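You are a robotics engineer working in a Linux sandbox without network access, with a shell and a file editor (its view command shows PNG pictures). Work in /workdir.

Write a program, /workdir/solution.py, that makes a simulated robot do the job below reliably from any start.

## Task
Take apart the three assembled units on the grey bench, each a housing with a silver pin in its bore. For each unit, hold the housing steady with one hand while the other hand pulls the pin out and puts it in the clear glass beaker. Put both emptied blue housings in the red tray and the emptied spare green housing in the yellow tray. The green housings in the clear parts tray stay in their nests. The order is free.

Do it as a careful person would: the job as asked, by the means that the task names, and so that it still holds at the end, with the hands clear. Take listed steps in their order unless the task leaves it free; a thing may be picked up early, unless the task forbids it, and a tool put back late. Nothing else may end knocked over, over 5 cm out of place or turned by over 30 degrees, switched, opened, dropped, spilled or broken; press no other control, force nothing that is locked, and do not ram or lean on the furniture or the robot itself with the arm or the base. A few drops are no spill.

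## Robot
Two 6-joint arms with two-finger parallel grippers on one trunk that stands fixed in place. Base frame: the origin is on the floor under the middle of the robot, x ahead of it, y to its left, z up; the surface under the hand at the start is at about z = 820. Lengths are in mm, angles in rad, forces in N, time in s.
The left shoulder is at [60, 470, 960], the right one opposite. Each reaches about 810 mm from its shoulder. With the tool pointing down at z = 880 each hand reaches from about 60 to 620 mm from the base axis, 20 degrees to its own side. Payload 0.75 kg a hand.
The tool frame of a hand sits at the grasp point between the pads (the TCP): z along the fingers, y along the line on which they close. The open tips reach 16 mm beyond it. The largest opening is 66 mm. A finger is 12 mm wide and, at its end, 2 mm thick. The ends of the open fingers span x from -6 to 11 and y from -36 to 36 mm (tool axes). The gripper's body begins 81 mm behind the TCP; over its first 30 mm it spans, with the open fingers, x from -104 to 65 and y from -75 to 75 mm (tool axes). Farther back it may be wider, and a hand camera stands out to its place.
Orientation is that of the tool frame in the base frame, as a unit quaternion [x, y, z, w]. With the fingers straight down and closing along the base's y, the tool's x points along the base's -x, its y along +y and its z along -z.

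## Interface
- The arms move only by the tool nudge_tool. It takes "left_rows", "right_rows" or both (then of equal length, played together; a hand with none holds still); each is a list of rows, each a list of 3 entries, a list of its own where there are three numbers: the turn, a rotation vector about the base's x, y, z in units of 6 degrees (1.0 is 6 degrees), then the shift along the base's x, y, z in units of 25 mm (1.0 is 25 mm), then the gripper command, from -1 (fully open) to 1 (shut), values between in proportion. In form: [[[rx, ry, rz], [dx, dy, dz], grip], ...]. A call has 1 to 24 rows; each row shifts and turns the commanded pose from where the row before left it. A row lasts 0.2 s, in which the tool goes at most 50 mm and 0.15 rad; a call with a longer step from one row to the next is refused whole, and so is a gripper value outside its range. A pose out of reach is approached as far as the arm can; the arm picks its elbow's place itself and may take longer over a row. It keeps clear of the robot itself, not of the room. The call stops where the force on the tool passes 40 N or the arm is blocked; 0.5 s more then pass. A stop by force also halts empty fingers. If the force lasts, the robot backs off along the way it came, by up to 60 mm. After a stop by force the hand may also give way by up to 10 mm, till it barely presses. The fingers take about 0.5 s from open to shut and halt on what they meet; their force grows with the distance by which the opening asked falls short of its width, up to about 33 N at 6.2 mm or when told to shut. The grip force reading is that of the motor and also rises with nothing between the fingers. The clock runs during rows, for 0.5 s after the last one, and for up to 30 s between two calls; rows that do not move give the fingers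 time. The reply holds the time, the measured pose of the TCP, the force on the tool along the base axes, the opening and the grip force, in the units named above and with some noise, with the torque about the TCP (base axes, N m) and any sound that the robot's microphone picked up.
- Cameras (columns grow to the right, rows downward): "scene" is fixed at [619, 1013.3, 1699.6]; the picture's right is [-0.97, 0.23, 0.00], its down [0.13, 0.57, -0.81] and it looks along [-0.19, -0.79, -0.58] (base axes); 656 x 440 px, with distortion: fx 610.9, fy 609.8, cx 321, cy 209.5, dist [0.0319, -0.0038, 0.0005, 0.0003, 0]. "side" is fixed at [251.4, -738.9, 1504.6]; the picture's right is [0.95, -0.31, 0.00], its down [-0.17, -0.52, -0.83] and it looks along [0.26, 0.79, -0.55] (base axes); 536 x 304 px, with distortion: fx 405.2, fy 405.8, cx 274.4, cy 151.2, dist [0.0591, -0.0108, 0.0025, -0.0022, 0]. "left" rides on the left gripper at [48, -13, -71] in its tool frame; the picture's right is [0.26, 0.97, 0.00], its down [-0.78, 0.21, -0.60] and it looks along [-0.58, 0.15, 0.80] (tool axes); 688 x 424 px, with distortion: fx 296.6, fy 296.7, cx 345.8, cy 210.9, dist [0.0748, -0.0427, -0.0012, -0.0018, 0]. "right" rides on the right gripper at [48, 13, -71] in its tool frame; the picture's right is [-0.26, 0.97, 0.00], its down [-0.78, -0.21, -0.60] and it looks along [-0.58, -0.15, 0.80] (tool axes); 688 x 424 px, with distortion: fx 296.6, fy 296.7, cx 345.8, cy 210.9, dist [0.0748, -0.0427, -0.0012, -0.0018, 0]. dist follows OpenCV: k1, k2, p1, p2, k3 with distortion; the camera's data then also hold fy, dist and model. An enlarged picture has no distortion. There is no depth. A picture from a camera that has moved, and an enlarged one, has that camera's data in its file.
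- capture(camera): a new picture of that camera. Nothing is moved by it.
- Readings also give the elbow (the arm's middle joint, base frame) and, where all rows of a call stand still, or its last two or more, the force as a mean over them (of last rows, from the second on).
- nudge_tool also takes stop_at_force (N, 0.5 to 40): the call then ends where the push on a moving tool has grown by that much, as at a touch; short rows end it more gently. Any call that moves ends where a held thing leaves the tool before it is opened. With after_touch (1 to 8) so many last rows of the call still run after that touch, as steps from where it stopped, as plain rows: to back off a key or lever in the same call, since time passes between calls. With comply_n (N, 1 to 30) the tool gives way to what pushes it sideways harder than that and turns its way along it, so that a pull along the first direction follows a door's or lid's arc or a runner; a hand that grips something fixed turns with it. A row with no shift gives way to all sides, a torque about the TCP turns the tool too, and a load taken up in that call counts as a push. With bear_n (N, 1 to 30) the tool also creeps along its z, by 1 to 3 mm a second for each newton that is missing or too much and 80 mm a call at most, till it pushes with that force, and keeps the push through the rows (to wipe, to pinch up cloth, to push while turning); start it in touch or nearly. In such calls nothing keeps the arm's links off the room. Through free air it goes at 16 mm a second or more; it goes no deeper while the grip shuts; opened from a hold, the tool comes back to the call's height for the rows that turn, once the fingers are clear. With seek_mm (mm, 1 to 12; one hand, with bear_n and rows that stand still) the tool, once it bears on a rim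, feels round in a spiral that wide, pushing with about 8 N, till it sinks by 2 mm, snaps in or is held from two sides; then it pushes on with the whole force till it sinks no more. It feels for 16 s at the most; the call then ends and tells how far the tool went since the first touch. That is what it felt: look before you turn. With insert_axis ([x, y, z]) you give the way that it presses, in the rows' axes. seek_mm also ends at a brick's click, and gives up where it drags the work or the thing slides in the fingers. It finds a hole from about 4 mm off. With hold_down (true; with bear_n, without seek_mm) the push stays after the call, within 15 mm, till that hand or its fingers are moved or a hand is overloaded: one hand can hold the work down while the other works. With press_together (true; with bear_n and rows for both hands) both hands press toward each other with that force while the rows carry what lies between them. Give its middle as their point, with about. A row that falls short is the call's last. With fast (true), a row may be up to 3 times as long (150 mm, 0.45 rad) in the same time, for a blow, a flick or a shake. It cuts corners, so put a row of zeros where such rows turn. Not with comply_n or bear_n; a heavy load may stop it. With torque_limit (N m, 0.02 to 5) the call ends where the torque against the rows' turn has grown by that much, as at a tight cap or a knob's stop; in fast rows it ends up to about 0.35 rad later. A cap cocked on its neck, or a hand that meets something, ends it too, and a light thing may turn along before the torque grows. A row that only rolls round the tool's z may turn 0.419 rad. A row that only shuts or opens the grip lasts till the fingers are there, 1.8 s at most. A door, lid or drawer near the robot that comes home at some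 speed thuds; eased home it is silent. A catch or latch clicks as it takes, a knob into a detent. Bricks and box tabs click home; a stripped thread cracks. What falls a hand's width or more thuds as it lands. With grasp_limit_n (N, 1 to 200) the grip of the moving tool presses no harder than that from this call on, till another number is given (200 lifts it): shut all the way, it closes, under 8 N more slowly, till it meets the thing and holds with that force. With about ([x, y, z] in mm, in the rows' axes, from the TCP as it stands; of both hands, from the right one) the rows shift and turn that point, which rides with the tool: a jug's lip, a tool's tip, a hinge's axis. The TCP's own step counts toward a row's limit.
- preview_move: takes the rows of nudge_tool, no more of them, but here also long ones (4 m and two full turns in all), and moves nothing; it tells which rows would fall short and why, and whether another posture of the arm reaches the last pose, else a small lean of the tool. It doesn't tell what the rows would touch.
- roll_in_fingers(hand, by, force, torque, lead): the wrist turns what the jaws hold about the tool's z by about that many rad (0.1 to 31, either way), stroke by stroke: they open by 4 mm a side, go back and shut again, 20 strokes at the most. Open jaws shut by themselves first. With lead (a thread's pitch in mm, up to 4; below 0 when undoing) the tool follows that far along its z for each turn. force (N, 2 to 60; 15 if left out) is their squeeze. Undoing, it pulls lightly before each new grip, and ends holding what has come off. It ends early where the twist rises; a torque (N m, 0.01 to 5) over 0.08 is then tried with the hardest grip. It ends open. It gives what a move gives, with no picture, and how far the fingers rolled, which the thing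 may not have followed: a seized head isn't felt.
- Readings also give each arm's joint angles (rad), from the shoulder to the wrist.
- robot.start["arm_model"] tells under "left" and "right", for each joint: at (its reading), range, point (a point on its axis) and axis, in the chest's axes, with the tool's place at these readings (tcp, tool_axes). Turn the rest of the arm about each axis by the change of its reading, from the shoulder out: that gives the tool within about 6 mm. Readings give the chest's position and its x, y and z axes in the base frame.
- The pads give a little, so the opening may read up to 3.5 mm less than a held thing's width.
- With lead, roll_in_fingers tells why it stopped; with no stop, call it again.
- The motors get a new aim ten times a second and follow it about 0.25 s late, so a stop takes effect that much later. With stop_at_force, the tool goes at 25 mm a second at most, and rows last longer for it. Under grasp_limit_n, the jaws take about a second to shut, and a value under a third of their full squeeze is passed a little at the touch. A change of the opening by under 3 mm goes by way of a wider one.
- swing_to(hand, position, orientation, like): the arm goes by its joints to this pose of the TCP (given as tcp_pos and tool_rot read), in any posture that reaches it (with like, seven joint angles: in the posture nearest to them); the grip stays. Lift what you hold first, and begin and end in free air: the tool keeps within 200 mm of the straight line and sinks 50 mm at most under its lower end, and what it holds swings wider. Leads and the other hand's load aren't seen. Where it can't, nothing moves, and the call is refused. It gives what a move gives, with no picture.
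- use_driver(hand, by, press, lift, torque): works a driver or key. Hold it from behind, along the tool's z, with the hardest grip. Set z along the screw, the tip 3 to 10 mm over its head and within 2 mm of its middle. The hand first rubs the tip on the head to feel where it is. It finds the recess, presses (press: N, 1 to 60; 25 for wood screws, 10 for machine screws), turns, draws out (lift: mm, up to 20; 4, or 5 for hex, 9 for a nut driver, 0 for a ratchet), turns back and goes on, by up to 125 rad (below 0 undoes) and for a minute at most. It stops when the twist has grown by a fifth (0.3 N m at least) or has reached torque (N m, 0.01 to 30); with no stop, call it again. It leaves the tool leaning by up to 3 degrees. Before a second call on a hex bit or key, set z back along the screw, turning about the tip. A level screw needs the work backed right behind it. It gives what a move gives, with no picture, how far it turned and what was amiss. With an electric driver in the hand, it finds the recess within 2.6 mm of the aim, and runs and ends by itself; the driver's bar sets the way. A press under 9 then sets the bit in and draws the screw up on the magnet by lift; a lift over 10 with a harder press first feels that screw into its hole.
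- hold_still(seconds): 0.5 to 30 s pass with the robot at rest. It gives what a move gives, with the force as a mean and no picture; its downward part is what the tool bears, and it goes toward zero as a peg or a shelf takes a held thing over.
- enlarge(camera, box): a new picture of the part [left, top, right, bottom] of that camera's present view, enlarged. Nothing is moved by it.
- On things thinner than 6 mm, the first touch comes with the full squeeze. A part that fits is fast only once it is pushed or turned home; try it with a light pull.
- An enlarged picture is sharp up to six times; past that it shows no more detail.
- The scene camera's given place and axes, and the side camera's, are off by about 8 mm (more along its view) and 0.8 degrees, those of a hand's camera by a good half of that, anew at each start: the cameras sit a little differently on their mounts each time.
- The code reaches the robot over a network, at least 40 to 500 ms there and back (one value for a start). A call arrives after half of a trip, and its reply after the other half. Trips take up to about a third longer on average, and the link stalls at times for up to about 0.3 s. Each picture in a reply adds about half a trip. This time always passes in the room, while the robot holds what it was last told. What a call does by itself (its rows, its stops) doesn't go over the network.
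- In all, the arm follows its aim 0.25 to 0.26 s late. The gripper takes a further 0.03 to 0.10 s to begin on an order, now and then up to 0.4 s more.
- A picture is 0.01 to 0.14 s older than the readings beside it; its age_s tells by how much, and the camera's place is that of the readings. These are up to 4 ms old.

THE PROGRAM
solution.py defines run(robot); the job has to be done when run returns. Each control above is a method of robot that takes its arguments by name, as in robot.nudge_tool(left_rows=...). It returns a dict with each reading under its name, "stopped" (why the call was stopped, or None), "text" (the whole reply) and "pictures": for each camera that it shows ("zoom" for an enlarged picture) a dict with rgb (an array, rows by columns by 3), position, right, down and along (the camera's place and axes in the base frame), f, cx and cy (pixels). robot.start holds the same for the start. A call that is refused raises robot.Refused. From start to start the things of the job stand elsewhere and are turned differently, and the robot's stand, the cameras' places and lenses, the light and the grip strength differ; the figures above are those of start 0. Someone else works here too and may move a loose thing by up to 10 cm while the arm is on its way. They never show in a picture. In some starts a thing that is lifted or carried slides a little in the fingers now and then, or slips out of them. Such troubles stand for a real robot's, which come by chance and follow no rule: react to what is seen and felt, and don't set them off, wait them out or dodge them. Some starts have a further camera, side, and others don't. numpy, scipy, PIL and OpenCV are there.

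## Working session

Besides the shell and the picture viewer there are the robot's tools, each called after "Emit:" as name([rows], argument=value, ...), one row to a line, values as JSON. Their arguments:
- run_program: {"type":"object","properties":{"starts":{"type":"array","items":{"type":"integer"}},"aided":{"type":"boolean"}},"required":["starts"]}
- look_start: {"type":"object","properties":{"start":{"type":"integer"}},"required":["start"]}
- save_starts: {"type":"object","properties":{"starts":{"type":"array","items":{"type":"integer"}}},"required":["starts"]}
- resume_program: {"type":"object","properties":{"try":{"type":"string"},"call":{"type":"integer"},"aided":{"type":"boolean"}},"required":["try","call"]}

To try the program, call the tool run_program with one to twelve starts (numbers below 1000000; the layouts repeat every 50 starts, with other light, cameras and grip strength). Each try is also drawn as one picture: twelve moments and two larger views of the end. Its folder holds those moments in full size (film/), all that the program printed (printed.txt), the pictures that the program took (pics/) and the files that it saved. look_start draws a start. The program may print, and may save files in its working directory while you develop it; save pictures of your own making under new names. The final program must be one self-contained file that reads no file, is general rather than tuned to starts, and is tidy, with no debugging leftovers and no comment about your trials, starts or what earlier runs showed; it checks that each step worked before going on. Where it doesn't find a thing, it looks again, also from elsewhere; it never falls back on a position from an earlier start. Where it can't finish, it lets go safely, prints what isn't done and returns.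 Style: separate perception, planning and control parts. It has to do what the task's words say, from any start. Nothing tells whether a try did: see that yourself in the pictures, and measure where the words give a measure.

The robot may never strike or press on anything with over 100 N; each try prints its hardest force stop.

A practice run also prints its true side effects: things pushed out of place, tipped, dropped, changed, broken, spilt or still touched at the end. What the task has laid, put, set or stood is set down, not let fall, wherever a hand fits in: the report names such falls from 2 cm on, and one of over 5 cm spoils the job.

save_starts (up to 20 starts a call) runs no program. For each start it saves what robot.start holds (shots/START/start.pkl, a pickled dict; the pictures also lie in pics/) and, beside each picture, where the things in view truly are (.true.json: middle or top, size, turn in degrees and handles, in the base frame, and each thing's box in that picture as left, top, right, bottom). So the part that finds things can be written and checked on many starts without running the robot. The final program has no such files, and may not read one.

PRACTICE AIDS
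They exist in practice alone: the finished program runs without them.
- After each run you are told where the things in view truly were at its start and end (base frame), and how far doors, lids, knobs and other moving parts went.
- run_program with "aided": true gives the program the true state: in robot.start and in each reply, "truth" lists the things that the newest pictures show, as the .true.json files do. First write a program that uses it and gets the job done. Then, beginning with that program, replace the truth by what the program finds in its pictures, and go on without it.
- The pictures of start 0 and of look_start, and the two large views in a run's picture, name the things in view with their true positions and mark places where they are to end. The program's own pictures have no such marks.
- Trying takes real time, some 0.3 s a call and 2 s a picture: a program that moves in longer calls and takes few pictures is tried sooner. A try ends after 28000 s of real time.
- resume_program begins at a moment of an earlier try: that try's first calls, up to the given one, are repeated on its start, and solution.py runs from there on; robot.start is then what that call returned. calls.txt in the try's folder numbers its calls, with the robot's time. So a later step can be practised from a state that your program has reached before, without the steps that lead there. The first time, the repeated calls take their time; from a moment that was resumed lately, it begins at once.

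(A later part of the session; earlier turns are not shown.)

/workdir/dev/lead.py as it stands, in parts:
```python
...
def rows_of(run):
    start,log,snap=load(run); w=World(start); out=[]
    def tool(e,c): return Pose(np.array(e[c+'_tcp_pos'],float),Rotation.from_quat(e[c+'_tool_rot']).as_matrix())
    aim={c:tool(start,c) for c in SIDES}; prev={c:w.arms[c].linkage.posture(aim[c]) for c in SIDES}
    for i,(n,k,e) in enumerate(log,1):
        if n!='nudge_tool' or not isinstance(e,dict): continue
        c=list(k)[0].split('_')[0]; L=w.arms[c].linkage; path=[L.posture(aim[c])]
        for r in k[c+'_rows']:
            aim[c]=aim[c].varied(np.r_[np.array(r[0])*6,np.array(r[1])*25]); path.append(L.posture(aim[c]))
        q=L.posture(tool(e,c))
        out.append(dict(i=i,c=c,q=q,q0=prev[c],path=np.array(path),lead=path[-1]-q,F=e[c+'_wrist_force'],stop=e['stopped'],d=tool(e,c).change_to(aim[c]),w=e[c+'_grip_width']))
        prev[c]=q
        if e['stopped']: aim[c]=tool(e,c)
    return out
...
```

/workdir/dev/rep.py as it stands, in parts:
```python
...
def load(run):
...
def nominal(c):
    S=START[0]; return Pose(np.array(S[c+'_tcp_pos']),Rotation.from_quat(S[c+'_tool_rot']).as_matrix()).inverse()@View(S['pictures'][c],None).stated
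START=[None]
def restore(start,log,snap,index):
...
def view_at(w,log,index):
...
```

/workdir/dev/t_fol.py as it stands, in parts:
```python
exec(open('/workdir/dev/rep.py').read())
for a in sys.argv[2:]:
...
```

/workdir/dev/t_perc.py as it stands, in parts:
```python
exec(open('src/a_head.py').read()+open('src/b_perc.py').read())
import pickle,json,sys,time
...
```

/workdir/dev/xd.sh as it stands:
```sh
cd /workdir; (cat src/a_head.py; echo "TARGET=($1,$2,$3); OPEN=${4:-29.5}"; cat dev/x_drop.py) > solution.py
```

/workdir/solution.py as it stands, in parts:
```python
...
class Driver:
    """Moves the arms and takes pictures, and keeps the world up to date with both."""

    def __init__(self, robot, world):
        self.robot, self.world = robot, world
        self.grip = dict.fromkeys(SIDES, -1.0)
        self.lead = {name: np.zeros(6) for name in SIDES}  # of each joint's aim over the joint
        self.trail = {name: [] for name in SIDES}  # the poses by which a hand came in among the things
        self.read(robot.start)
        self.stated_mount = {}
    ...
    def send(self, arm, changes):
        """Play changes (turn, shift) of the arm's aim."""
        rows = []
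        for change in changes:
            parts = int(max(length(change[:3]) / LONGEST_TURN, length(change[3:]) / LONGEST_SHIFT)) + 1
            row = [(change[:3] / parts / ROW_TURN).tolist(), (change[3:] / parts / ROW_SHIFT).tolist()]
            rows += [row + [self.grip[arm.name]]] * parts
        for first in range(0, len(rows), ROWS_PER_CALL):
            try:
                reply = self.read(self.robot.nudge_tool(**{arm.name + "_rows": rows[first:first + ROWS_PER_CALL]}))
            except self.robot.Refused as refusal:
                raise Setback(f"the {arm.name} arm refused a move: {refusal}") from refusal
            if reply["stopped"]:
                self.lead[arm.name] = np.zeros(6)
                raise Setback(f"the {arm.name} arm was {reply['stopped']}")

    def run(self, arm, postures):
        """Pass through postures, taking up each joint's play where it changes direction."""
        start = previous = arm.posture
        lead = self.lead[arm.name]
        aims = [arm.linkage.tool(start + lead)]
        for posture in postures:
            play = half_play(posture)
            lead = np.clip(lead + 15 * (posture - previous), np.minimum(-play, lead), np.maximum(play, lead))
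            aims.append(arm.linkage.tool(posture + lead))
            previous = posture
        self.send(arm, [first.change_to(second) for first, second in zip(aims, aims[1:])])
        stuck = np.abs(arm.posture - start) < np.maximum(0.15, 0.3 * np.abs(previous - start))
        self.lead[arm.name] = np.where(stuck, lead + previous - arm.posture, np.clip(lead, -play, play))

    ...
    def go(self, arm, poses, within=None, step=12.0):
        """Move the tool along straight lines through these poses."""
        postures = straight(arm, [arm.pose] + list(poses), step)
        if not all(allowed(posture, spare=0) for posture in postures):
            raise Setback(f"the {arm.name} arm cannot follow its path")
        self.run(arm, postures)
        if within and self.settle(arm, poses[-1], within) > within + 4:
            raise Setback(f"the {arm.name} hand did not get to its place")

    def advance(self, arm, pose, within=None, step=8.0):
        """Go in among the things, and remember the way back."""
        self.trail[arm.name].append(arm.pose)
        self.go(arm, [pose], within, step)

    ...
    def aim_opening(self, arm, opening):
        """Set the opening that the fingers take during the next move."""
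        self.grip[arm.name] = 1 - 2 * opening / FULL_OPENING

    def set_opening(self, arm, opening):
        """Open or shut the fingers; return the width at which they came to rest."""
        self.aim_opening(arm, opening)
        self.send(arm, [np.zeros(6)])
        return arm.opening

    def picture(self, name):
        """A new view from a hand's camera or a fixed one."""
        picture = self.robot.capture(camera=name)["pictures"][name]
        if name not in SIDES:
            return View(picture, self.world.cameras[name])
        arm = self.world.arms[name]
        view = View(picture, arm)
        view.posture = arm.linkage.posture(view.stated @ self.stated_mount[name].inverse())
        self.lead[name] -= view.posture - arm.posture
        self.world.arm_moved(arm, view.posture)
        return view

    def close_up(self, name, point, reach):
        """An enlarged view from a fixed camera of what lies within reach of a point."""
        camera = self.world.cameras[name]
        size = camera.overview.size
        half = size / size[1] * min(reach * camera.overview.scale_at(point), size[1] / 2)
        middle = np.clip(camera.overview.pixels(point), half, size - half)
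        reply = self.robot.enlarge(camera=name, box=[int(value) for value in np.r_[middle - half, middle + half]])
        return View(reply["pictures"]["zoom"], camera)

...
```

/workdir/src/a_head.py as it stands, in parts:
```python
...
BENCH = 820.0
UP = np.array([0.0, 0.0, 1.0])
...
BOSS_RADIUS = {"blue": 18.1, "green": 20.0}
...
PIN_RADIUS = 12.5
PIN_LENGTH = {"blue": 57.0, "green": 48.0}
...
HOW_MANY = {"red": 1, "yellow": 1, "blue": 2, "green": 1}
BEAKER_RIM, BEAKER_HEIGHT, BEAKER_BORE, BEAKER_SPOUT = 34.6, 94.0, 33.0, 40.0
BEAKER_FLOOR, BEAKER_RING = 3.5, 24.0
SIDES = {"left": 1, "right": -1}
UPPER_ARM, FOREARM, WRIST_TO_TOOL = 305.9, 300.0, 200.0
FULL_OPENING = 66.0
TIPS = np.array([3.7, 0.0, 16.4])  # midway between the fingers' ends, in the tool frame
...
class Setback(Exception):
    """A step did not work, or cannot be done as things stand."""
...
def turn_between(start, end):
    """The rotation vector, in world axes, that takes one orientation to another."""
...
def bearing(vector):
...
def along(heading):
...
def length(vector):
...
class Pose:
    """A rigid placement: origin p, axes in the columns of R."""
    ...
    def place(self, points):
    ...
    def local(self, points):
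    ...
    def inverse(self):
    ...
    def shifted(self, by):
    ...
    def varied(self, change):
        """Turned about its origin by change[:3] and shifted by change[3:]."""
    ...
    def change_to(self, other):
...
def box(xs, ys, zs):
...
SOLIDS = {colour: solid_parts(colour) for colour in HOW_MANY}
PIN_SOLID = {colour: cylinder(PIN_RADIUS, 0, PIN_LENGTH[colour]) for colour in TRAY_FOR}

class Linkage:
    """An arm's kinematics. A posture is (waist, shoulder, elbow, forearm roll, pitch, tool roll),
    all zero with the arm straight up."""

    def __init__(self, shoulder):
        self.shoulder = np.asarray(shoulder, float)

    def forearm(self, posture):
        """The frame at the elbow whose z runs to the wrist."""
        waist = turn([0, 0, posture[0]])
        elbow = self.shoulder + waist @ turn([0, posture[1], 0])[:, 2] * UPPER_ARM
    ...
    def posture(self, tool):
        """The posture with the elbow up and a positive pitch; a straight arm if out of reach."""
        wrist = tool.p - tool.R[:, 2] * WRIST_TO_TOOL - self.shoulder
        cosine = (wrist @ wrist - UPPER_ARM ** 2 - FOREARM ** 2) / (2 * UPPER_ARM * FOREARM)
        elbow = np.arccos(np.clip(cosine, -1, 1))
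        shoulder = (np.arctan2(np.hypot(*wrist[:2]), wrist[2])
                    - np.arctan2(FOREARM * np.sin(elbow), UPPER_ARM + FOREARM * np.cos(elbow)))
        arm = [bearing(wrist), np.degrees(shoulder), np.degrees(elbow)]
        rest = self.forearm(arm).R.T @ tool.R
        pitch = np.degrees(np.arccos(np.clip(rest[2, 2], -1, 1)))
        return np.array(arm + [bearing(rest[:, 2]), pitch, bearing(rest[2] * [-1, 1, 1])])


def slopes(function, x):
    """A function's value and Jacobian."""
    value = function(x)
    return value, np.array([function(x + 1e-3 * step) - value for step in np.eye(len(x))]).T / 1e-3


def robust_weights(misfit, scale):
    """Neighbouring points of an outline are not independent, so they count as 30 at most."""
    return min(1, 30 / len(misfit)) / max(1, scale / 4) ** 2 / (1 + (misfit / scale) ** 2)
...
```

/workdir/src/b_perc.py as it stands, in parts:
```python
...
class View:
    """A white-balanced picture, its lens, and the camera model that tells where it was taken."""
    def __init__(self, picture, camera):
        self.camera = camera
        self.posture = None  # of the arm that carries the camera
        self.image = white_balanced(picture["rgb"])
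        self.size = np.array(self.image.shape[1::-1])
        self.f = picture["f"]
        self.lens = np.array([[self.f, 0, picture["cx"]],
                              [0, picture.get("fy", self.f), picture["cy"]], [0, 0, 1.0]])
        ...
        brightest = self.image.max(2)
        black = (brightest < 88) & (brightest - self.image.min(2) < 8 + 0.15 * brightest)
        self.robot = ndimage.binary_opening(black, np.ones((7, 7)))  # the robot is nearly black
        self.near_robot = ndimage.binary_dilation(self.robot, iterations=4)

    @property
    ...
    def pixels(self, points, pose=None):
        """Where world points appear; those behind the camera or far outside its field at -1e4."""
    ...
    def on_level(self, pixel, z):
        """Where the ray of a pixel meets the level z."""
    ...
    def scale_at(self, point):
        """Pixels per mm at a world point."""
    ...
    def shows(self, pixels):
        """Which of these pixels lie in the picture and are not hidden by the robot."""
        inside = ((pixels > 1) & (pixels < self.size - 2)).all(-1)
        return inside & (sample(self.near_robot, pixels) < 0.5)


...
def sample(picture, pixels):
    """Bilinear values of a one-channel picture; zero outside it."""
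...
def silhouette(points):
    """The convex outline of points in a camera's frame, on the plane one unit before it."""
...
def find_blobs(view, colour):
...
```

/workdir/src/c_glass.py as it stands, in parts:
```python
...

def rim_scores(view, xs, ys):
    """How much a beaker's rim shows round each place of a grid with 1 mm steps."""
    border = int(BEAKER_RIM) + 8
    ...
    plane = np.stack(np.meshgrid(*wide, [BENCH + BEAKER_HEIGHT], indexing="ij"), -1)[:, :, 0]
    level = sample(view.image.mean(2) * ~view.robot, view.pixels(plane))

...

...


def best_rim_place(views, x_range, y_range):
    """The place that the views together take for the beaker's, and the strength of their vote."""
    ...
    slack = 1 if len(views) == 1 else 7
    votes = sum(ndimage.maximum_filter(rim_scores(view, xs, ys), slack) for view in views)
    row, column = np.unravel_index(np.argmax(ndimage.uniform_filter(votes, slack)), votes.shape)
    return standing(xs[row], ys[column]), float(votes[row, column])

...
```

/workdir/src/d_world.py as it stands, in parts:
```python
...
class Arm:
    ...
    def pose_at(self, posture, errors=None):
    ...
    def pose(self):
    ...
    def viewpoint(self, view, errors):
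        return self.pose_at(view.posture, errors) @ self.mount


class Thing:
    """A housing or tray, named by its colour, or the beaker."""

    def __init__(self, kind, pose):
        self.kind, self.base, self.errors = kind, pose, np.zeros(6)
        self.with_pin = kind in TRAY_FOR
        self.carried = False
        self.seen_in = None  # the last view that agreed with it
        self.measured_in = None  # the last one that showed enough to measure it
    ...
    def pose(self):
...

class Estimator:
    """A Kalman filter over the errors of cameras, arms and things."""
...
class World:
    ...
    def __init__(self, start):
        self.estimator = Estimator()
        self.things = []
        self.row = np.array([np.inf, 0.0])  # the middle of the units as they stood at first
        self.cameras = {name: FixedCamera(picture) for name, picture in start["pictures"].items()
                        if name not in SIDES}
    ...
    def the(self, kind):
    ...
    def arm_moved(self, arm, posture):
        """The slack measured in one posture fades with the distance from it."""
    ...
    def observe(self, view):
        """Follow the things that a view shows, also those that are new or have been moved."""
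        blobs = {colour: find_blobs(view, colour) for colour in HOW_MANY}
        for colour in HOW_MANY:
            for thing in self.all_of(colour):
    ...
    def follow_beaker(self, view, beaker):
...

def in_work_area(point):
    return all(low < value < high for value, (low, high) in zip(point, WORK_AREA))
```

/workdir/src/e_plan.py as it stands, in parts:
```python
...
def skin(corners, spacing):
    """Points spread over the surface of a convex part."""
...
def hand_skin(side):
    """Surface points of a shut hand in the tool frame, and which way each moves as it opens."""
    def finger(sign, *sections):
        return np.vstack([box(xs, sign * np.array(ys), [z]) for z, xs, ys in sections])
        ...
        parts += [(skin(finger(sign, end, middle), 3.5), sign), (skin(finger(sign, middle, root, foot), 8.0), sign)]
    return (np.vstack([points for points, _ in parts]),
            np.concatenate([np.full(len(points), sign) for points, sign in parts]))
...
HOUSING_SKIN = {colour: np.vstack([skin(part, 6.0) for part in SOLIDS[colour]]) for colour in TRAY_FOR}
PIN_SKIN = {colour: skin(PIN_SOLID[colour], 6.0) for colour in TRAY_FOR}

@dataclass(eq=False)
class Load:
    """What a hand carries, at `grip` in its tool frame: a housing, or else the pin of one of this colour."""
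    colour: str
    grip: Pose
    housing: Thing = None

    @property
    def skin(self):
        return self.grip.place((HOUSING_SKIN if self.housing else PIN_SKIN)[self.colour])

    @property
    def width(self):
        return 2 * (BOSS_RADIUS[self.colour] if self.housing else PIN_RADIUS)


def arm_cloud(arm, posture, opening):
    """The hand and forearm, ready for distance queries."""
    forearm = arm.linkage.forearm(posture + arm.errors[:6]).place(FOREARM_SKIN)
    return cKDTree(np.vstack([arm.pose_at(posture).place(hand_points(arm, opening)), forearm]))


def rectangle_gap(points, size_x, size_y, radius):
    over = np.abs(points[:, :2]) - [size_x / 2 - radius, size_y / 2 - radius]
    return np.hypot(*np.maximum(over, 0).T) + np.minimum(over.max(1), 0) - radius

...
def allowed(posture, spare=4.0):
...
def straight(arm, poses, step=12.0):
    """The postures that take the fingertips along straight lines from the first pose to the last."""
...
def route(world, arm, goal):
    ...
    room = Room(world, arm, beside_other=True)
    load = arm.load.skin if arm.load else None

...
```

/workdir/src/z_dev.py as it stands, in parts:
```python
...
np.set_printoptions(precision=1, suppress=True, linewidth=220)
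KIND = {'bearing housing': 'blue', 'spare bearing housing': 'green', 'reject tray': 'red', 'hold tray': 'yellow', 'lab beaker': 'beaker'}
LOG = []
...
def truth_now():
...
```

View /workdir/dev/m.png

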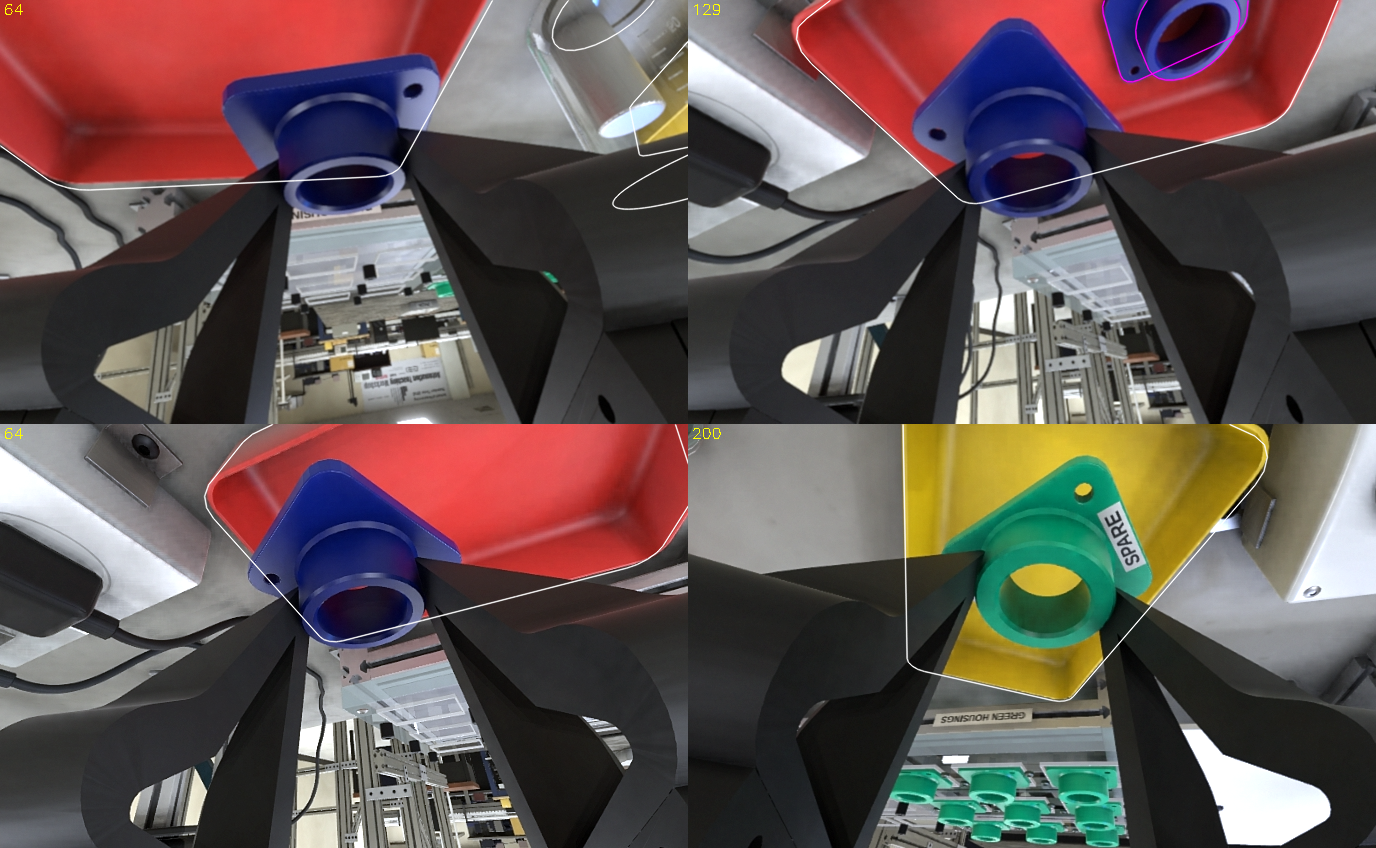

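```bash
cd /workdir; python - <<'E'
import re
def sub(path, old, new, count=1):
    s=open(path).read()
    assert old in s, (path, old[:60])
    open(path,'w').write(s.replace(old,new,count))

# ---------- geometry
sub('src/a_head.py','''

class Linkage:''','''

def finger_parts(sign):
    """The convex parts of a shut finger in the tool frame: its blade and its root."""
    end, middle = (TIPS[2], (-1.3, 8.7), (0, 1.7)), (-30, (-18, 19), (4, 24))
    root, foot = (-48, (-26, 30), (6, 26)), (-72, (-17, 23), (6, 26))
    return [np.vstack([box(xs, sign * np.array(ys), [z]) for z, xs, ys in sections])
            for sections in ((end, middle), (middle, root, foot))]


def body_parts(side):
    """The convex parts of a hand behind its fingers, with its cameras, in the tool frame."""
    camera = ((-36, -113), (-36, -132), (-68, -135), (-106, -121), (-106, -114), (-96, -93), (-55, -110))
    return [box((-17, 23), (-75, 75), (-70, -96)),
            np.vstack([box((-22, 26), (-75, 75), (-93, -98)), box((-30, 36), (-30, 30), (-93, -98))]),
            box((-38, 16), (-20, 20), (-82, -135)),
            box((-22, 22), (-28, 28), (-130, -215)),
            box((20, 65), np.array([-11, 11]) - 15 * side, (-67, -89)),
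            np.vstack([box([x], (-22, 22), [z]) for x, z in camera])]


class Linkage:''')
sub('src/a_head.py','''        return np.array(arm + [bearing(rest[:, 2]), pitch, bearing(rest[2] * [-1, 1, 1])])
''','''        return np.array(arm + [bearing(rest[:, 2]), pitch, bearing(rest[2] * [-1, 1, 1])])

    def levers(self, posture):
        """The lever (m) by which the arm's weight, in units of the hand's, turns each joint."""
        forearm, tool = self.forearm(posture), self.tool(posture)
        elbow, wrist, hand = (point - self.shoulder for point in
                              (forearm.p, forearm.place(FOREARM * UP), tool.place(-100 * UP)))
        axes = [forearm.R[:, 1], forearm.R[:, 1], forearm.R[:, 2], forearm.R @ along(posture[3] + 90)]
        spans = [hand + 0.1 * wrist + 0.35 * elbow, hand + 0.1 * wrist - 1.1 * elbow, hand - wrist, hand - wrist]
        return np.r_[0, (axes * np.cross(UP, spans)).sum(1) / 1000, 0]
''')
s=open('src/e_plan.py').read()
a=s.index('    def finger(sign, *sections):'); b=s.index('    return (np.vstack([points for points, _ in parts]),')
s=s[:a]+'''    parts = [(skin(part, 9.0), 0) for part in body_parts(side)]
    parts += [(skin(part, spacing), sign)
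              for sign in (-1, 1) for part, spacing in zip(finger_parts(sign), (3.5, 8.0))]
'''+s[b:]
a=s.index('@dataclass(eq=False)\nclass Load:'); b=s.index('def arm_cloud')
s=s[:a]+'''def load_skin(load):
    return load.grip.place((HOUSING_SKIN if load.housing else PIN_SKIN)[load.colour])


'''+s[b:]
s=s.replace('arm.load.skin if','load_skin(arm.load) if')
open('src/e_plan.py','w').write(s)

# ---------- views
sub('src/b_perc.py','''        self.robot = ndimage.binary_opening(black, np.ones((7, 7)))  # the robot is nearly black
        self.near_robot = ndimage.binary_dilation(self.robot, iterations=4)
''','''        self.hidden = self.nearly_hidden = np.zeros(black.shape, bool)
        self.hide(ndimage.binary_opening(black, np.ones((7, 7))))  # the robot is nearly black

    def hide(self, mask):
        self.hidden = self.hidden | mask
        self.nearly_hidden = ndimage.binary_dilation(self.hidden, iterations=4)

    def covered_by(self, parts):
        """The mask of convex parts that are given in the camera's frame."""
        mask = np.zeros(self.hidden.shape, np.uint8)
        for part in parts:
            edges = np.linspace(part[:, None], part[None], 7).reshape(-1, 3) if len(part) < 30 else part
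            outline = silhouette(edges) * np.diag(self.lens)[:2] + self.lens[:2, 2]
            cv2.fillConvexPoly(mask, np.round(outline).astype(np.int32), 1)
        return mask > 0
''')
sub('src/b_perc.py','are not hidden by the robot."""','are not hidden by the robot or its load."""')
sub('src/b_perc.py','self.near_robot, pixels','self.nearly_hidden, pixels')

# ---------- world
sub('src/d_world.py','''class Estimator:''','''@dataclass(eq=False)
class Load:
    """What a hand carries, at `grip` in its tool frame: a housing, or else the pin of one of this colour."""
    colour: str
    grip: Pose
    housing: Thing = None

    @property
    def parts(self):
        return SOLIDS[self.colour] if self.housing else [PIN_SOLID[self.colour]]

    @property
    def width(self):
        return 2 * (BOSS_RADIUS[self.colour] if self.housing else PIN_RADIUS)


@dataclass(eq=False)
class DroppedPin:
    """A pin in the beaker, at an offset from its axis."""
    colour: str
    offset: np.ndarray
    seen: bool = False


class Estimator:''')
sub('src/d_world.py','''        return self.pose_at(view.posture, errors) @ self.mount
''','''        return self.pose_at(view.posture, errors) @ self.mount

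    def hide_fingers(self, view):
        """The fingers mirror the colours round them, so their dark tone alone does not mark them."""
        view.hide(view.covered_by([self.mount.local(part + [0, sign * self.opening / 2, 0])
                                   for sign in (-1, 1) for part in finger_parts(sign)]))

    def hide_load(self, view):
        mask = view.covered_by([self.mount.local(self.load.grip.place(part)) for part in self.load.parts])
        view.hide(ndimage.binary_dilation(mask, iterations=4))
''')
sub('src/d_world.py','''        self.things = []
''','''        self.things = []
        self.dropped = []  # the pins in the beaker
''')
sub('src/d_world.py','''        blobs = {colour: find_blobs(view, colour) for colour in HOW_MANY}
''','''        if view.camera in self.arms.values() and view.camera.load:
            view.camera.hide_load(view)
        blobs = {colour: find_blobs(view, colour) for colour in HOW_MANY}
''')
sub('src/d_world.py','''

def in_work_area''','''
    def follow_dropped(self, view):
        """Find where the pins stand in the beaker, from a close view that has measured its rim."""
        beaker, taken = self.the("beaker").pose, []
        for pin in self.dropped:
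            top = find_pin_top(view, beaker.place((BEAKER_FLOOR + PIN_LENGTH[pin.colour]) * UP), pin.offset, taken)
            pin.seen = top is not None
            if pin.seen:
                pin.offset = (top - beaker.p)[:2]
                taken.append(top)


def in_work_area''')

s=open('src/c_glass.py').read()
a=s.index('def rim_scores'); b=s.index('def best_rim_place')
s=s[:a]+'''def ring_scores(view, xs, ys, z, radii, contrast):
    """A contrast between rings of these radii, averaged round each place of a level 1 mm grid."""
    border = int(max(radii)) + 2
    wide = [np.arange(axis[0] - border, axis[-1] + border + 0.5) for axis in (xs, ys)]
    plane = np.stack(np.meshgrid(*wide, [z], indexing="ij"), -1)[:, :, 0]
    level = sample(view.image.mean(2) * ~view.hidden, view.pixels(plane))

    def ring_point(radius, heading):
        x, y = np.round(border + radius * along(heading)[:2]).astype(int)
        return level[x:x + len(xs), y:y + len(ys)]

    return np.mean([contrast(*(ring_point(radius, heading) for radius in radii))
                    for heading in range(0, 360, 9)], 0)


'''+s[b:]
s=s.replace('''    votes = sum(ndimage.maximum_filter(rim_scores(view, xs, ys), slack) for view in views)
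''','''    scores = [ring_scores(view, xs, ys, BENCH + BEAKER_HEIGHT, BEAKER_RIM + np.array([-4, 0, 4]), ridge)
              for view in views]
    votes = sum(ndimage.maximum_filter(score, slack) for score in scores)
''').replace('~view.robot','~view.hidden')
s=s.rstrip()+'''


def find_pin_top(view, middle, expected, taken):
    """The top of a standing pin, a light disc on the level of `middle` and within the beaker's bore.

    The disc nearest to the expected offset is preferred; those at the taken points are passed over.
    """
    def lighter(face, chamfer, outside):
        return np.clip((np.maximum(face, chamfer) - outside) / (outside + 15), -0.1, 0.2)

    steps = np.arange(-23.0, 24)
    offsets = np.stack(np.meshgrid(steps, steps, indexing="ij"), -1)
    scores = ring_scores(view, middle[0] + steps, middle[1] + steps, middle[2], (10, 11.5, 14.5), lighter)
    scores[np.linalg.norm(offsets, axis=2) > 23] = 0
    for point in taken:
        same = view.on_level(view.pixels(point), middle[2]) - middle
        scores[np.linalg.norm(offsets - same[:2], axis=2) < 9] = 0
    best = np.unravel_index(np.argmax(scores - 0.002 * np.linalg.norm(offsets - expected, axis=2)), scores.shape)
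    return middle + np.r_[offsets[best], 0] if scores[best] > 0.1 else None


'''
open('src/c_glass.py','w').write(s)
E
cat > src/f_drive.py <<'E'
# ======================================================================================
# Control: single motions
# ======================================================================================

ROW_SHIFT, ROW_TURN, ROWS_PER_CALL = 25.0, 6.0, 24  # a row's units, and the most rows in a call
LONGEST_SHIFT, LONGEST_TURN = 45.0, 7.5
MOST_TRIM = 0.5  # of a joint's aim; it bounds the push of a hand that is blocked


def give(arm, posture):
    """How far weight takes each joint past its aim, and the play that friction leaves it either way."""
    levers = arm.linkage.levers(posture)
    return (np.array([0, 2.3, 1.0, 5.8, 3.3, 0]) * levers,
            np.array([0.19, 0.59, 0.31, 0.21, 0.28, 0.28]) + np.array([0, 1.06, 0.56, 0, 0, 0]) * np.abs(levers))


class Driver:
    """Moves the arms and takes pictures, and keeps the world up to date with both."""

    def __init__(self, robot, world):
        self.robot, self.world = robot, world
        self.read(robot.start)
        self.grip, self.aim, self.trim, self.trail, self.stated_mount = {}, {}, {}, {}, {}
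        for name, arm in world.arms.items():
            self.grip[arm] = -1.0
            self.aim[arm] = arm.linkage.tool(arm.posture - give(arm, arm.posture)[0])  # the commanded pose
            self.trim[arm] = np.zeros(6)  # what the joints have lately needed beyond their give
            self.trail[arm] = []  # the poses by which the hand came in among the things
            camera = View(robot.start["pictures"][name], arm).stated
            arm.mount = self.stated_mount[arm] = arm.pose.inverse() @ camera

    def read(self, reply):
        for name, arm in self.world.arms.items():
            tool = Pose(np.array(reply[name + "_tcp_pos"], float),
                        Rotation.from_quat(reply[name + "_tool_rot"]).as_matrix())
            self.world.arm_moved(arm, arm.linkage.posture(tool))
            arm.opening = reply[name + "_grip_width"]
        return reply

    def send(self, arm, aims):
        """Take the arm's aim through these poses."""
        steps = []
        for start, end in zip([self.aim[arm]] + aims, aims):
            change = start.change_to(end)
            parts = int(max(length(change[:3]) / LONGEST_TURN, length(change[3:]) / LONGEST_SHIFT)) + 1
            steps += [change / parts] * parts
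        for first in range(0, len(steps), ROWS_PER_CALL):
            batch = steps[first:first + ROWS_PER_CALL]
            rows = [[(step[:3] / ROW_TURN).tolist(), (step[3:] / ROW_SHIFT).tolist(), self.grip[arm]]
                    for step in batch]
            try:
                reply = self.read(self.robot.nudge_tool(**{arm.name + "_rows": rows}))
            except self.robot.Refused as refusal:
                raise Setback(f"the {arm.name} arm refused a move: {refusal}") from refusal
            if reply["stopped"]:
                self.aim[arm], self.trim[arm] = arm.linkage.tool(arm.posture), np.zeros(6)
                raise Setback(f"the {arm.name} arm was {reply['stopped']}")
            self.aim[arm] = functools.reduce(Pose.varied, batch, self.aim[arm])

    def play(self, arm, postures):
        """Pass through postures, taking up each joint's play where it changes direction."""
        previous, (sag, play) = arm.posture, give(arm, arm.posture)
        lead = np.clip(arm.linkage.posture(self.aim[arm]) + sag - self.trim[arm] - previous, -play, play)
        self.trim[arm] *= np.exp(-np.abs(postures[-1] - previous).max() / 40)
        aims = []
        for posture in postures:
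            sag, play = give(arm, posture)
            lead = np.clip(lead + 15 * (posture - previous), -play, play)
            aims.append(arm.linkage.tool(posture - sag + self.trim[arm] + lead))
            previous = posture
        self.send(arm, aims)

    def fly(self, arm, postures):
        """Move through free air, where any miss shows that the aim is not quite where it is reckoned."""
        self.play(arm, postures)
        miss = arm.linkage.tool(postures[-1]).change_to(arm.linkage.tool(arm.posture))
        self.aim[arm] = self.aim[arm].varied(miss * (0.3 if length(miss[3:]) < 6 else 0.8))

    def go(self, arm, pose, within=None, step=12.0, tries=5):
        """Move the tool along a straight line, then close the gap that friction has left.

        Returns what remains of the gap at the fingertips.
        """
        for _ in range(1 + tries if within else 1):
            postures = straight(arm, [arm.pose, pose], step)
            if not all(allowed(posture, spare=0) for posture in postures):
                raise Setback(f"the {arm.name} arm cannot follow its path")
            self.play(arm, postures)
            self.trim[arm] = np.clip(self.trim[arm] + (postures[-1] - arm.posture) / 2, -MOST_TRIM, MOST_TRIM)
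            miss = length(arm.pose.place(TIPS) - pose.place(TIPS))
            if within and miss < within and length(turn_between(arm.pose.R, pose.R)) < within:
                break
        return miss

    def advance(self, arm, pose, within, step=8.0):
        """Go in among the things, and remember the way back."""
        self.trail[arm].append(arm.pose)
        if self.go(arm, pose, within, step) > within + 4:
            raise Setback(f"the {arm.name} hand did not get to its place")

    def retreat(self, arm):
        while self.trail[arm]:
            self.go(arm, self.trail[arm].pop(), within=6.0, step=10.0, tries=3)

    def relax(self, arm):
        """Stop pressing on what the hand touches."""
        self.trim[arm] = np.zeros(6)
        self.send(arm, [arm.linkage.tool(arm.posture - give(arm, arm.posture)[0])])

    def touch_down(self, arm, depth):
        """Lower the hand onto what is less than this depth below."""
        self.go(arm, arm.pose.shifted(-depth * UP), step=4.0)
        self.relax(arm)

    def aim_opening(self, arm, opening):
        """Set the opening that the fingers take during the next move."""
        self.grip[arm] = 1 - 2 * opening / FULL_OPENING

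    def set_opening(self, arm, opening):
        """Open or shut the fingers; return the width at which they came to rest."""
        self.aim_opening(arm, opening)
        self.send(arm, [self.aim[arm]])
        return arm.opening

    def picture(self, name):
        """A new view from a hand's camera or a fixed one."""
        picture = self.robot.capture(camera=name)["pictures"][name]
        if name not in SIDES:
            return View(picture, self.world.cameras[name])
        arm = self.world.arms[name]
        view = View(picture, arm)
        view.posture = arm.linkage.posture(view.stated @ self.stated_mount[arm].inverse())
        self.world.arm_moved(arm, view.posture)
        arm.hide_fingers(view)
        return view

    def close_up(self, name, point, reach):
        """An enlarged view from a fixed camera of what lies within reach of a point."""
        camera = self.world.cameras[name]
        size = camera.overview.size
        half = size / size[1] * min(reach * camera.overview.scale_at(point), size[1] / 2)
        middle = np.clip(camera.overview.pixels(point), half, size - half)
        corners = [int(value) for value in np.r_[middle - half, middle + half]]
        return View(self.robot.enlarge(camera=name, box=corners)["pictures"]["zoom"], camera)

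    def look(self, name):
        view = self.picture(name)
        self.world.observe(view)
        return view


E
cat > dev/t_top.py <<'E'
exec(open('/workdir/dev/rep.py').read())
VERBOSE=False
ims=[]
for r in sys.argv[1:]:
    start,log,snap=load(r); START[0]=start
    for i,(n,k,e) in enumerate(log,1):
        if n!='enlarge': continue
        j=max(j for j in snap if j<=i); w,_=restore(start,log,snap,j); LOG[:]=log[:i]; v=view_at(w,log,i); b=w.the('beaker'); w.follow_beaker(v,b)
        T=truth_now(); B=[t for t in T if t['name']=='lab beaker'][0]['centre']
        pins=[(np.subtract(t['centre'],B[:2]+[820]),t['tilt']) for t in T if 'pin' in t['name'] and length(np.subtract(t['centre'],B)[:2])<30]
        w.dropped=[DroppedPin('blue' if p[2]>30 else 'green',p[:2]*1.2+3) for p,_ in pins]+[DroppedPin('blue',np.zeros(2))]
        w.follow_dropped(v)
        print(r,i,b.measured_in is v,[(p,t) for p,t in pins],'->',[(p.offset,p.seen) for p in w.dropped])
E
OMP_NUM_THREADS=1 python dev/t_top.py 016_start0 016_start1 016_start2 016_start3 2>&1 | tail
```

```text
Traceback (most recent call last):
  File "/workdir/dev/t_top.py", line 1, in <module>
    exec(open('/workdir/dev/rep.py').read())
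    ~~~~^^^^^^^^^^^^^^^^^^^^^^^^^^^^^^^^^^^^
  File "<string>", line 3, in <module>
  File "<string>", line 1856, in <module>
  File "<string>", line 1830, in wrapm
AttributeError: type object 'Driver' has no attribute 'settle'
```

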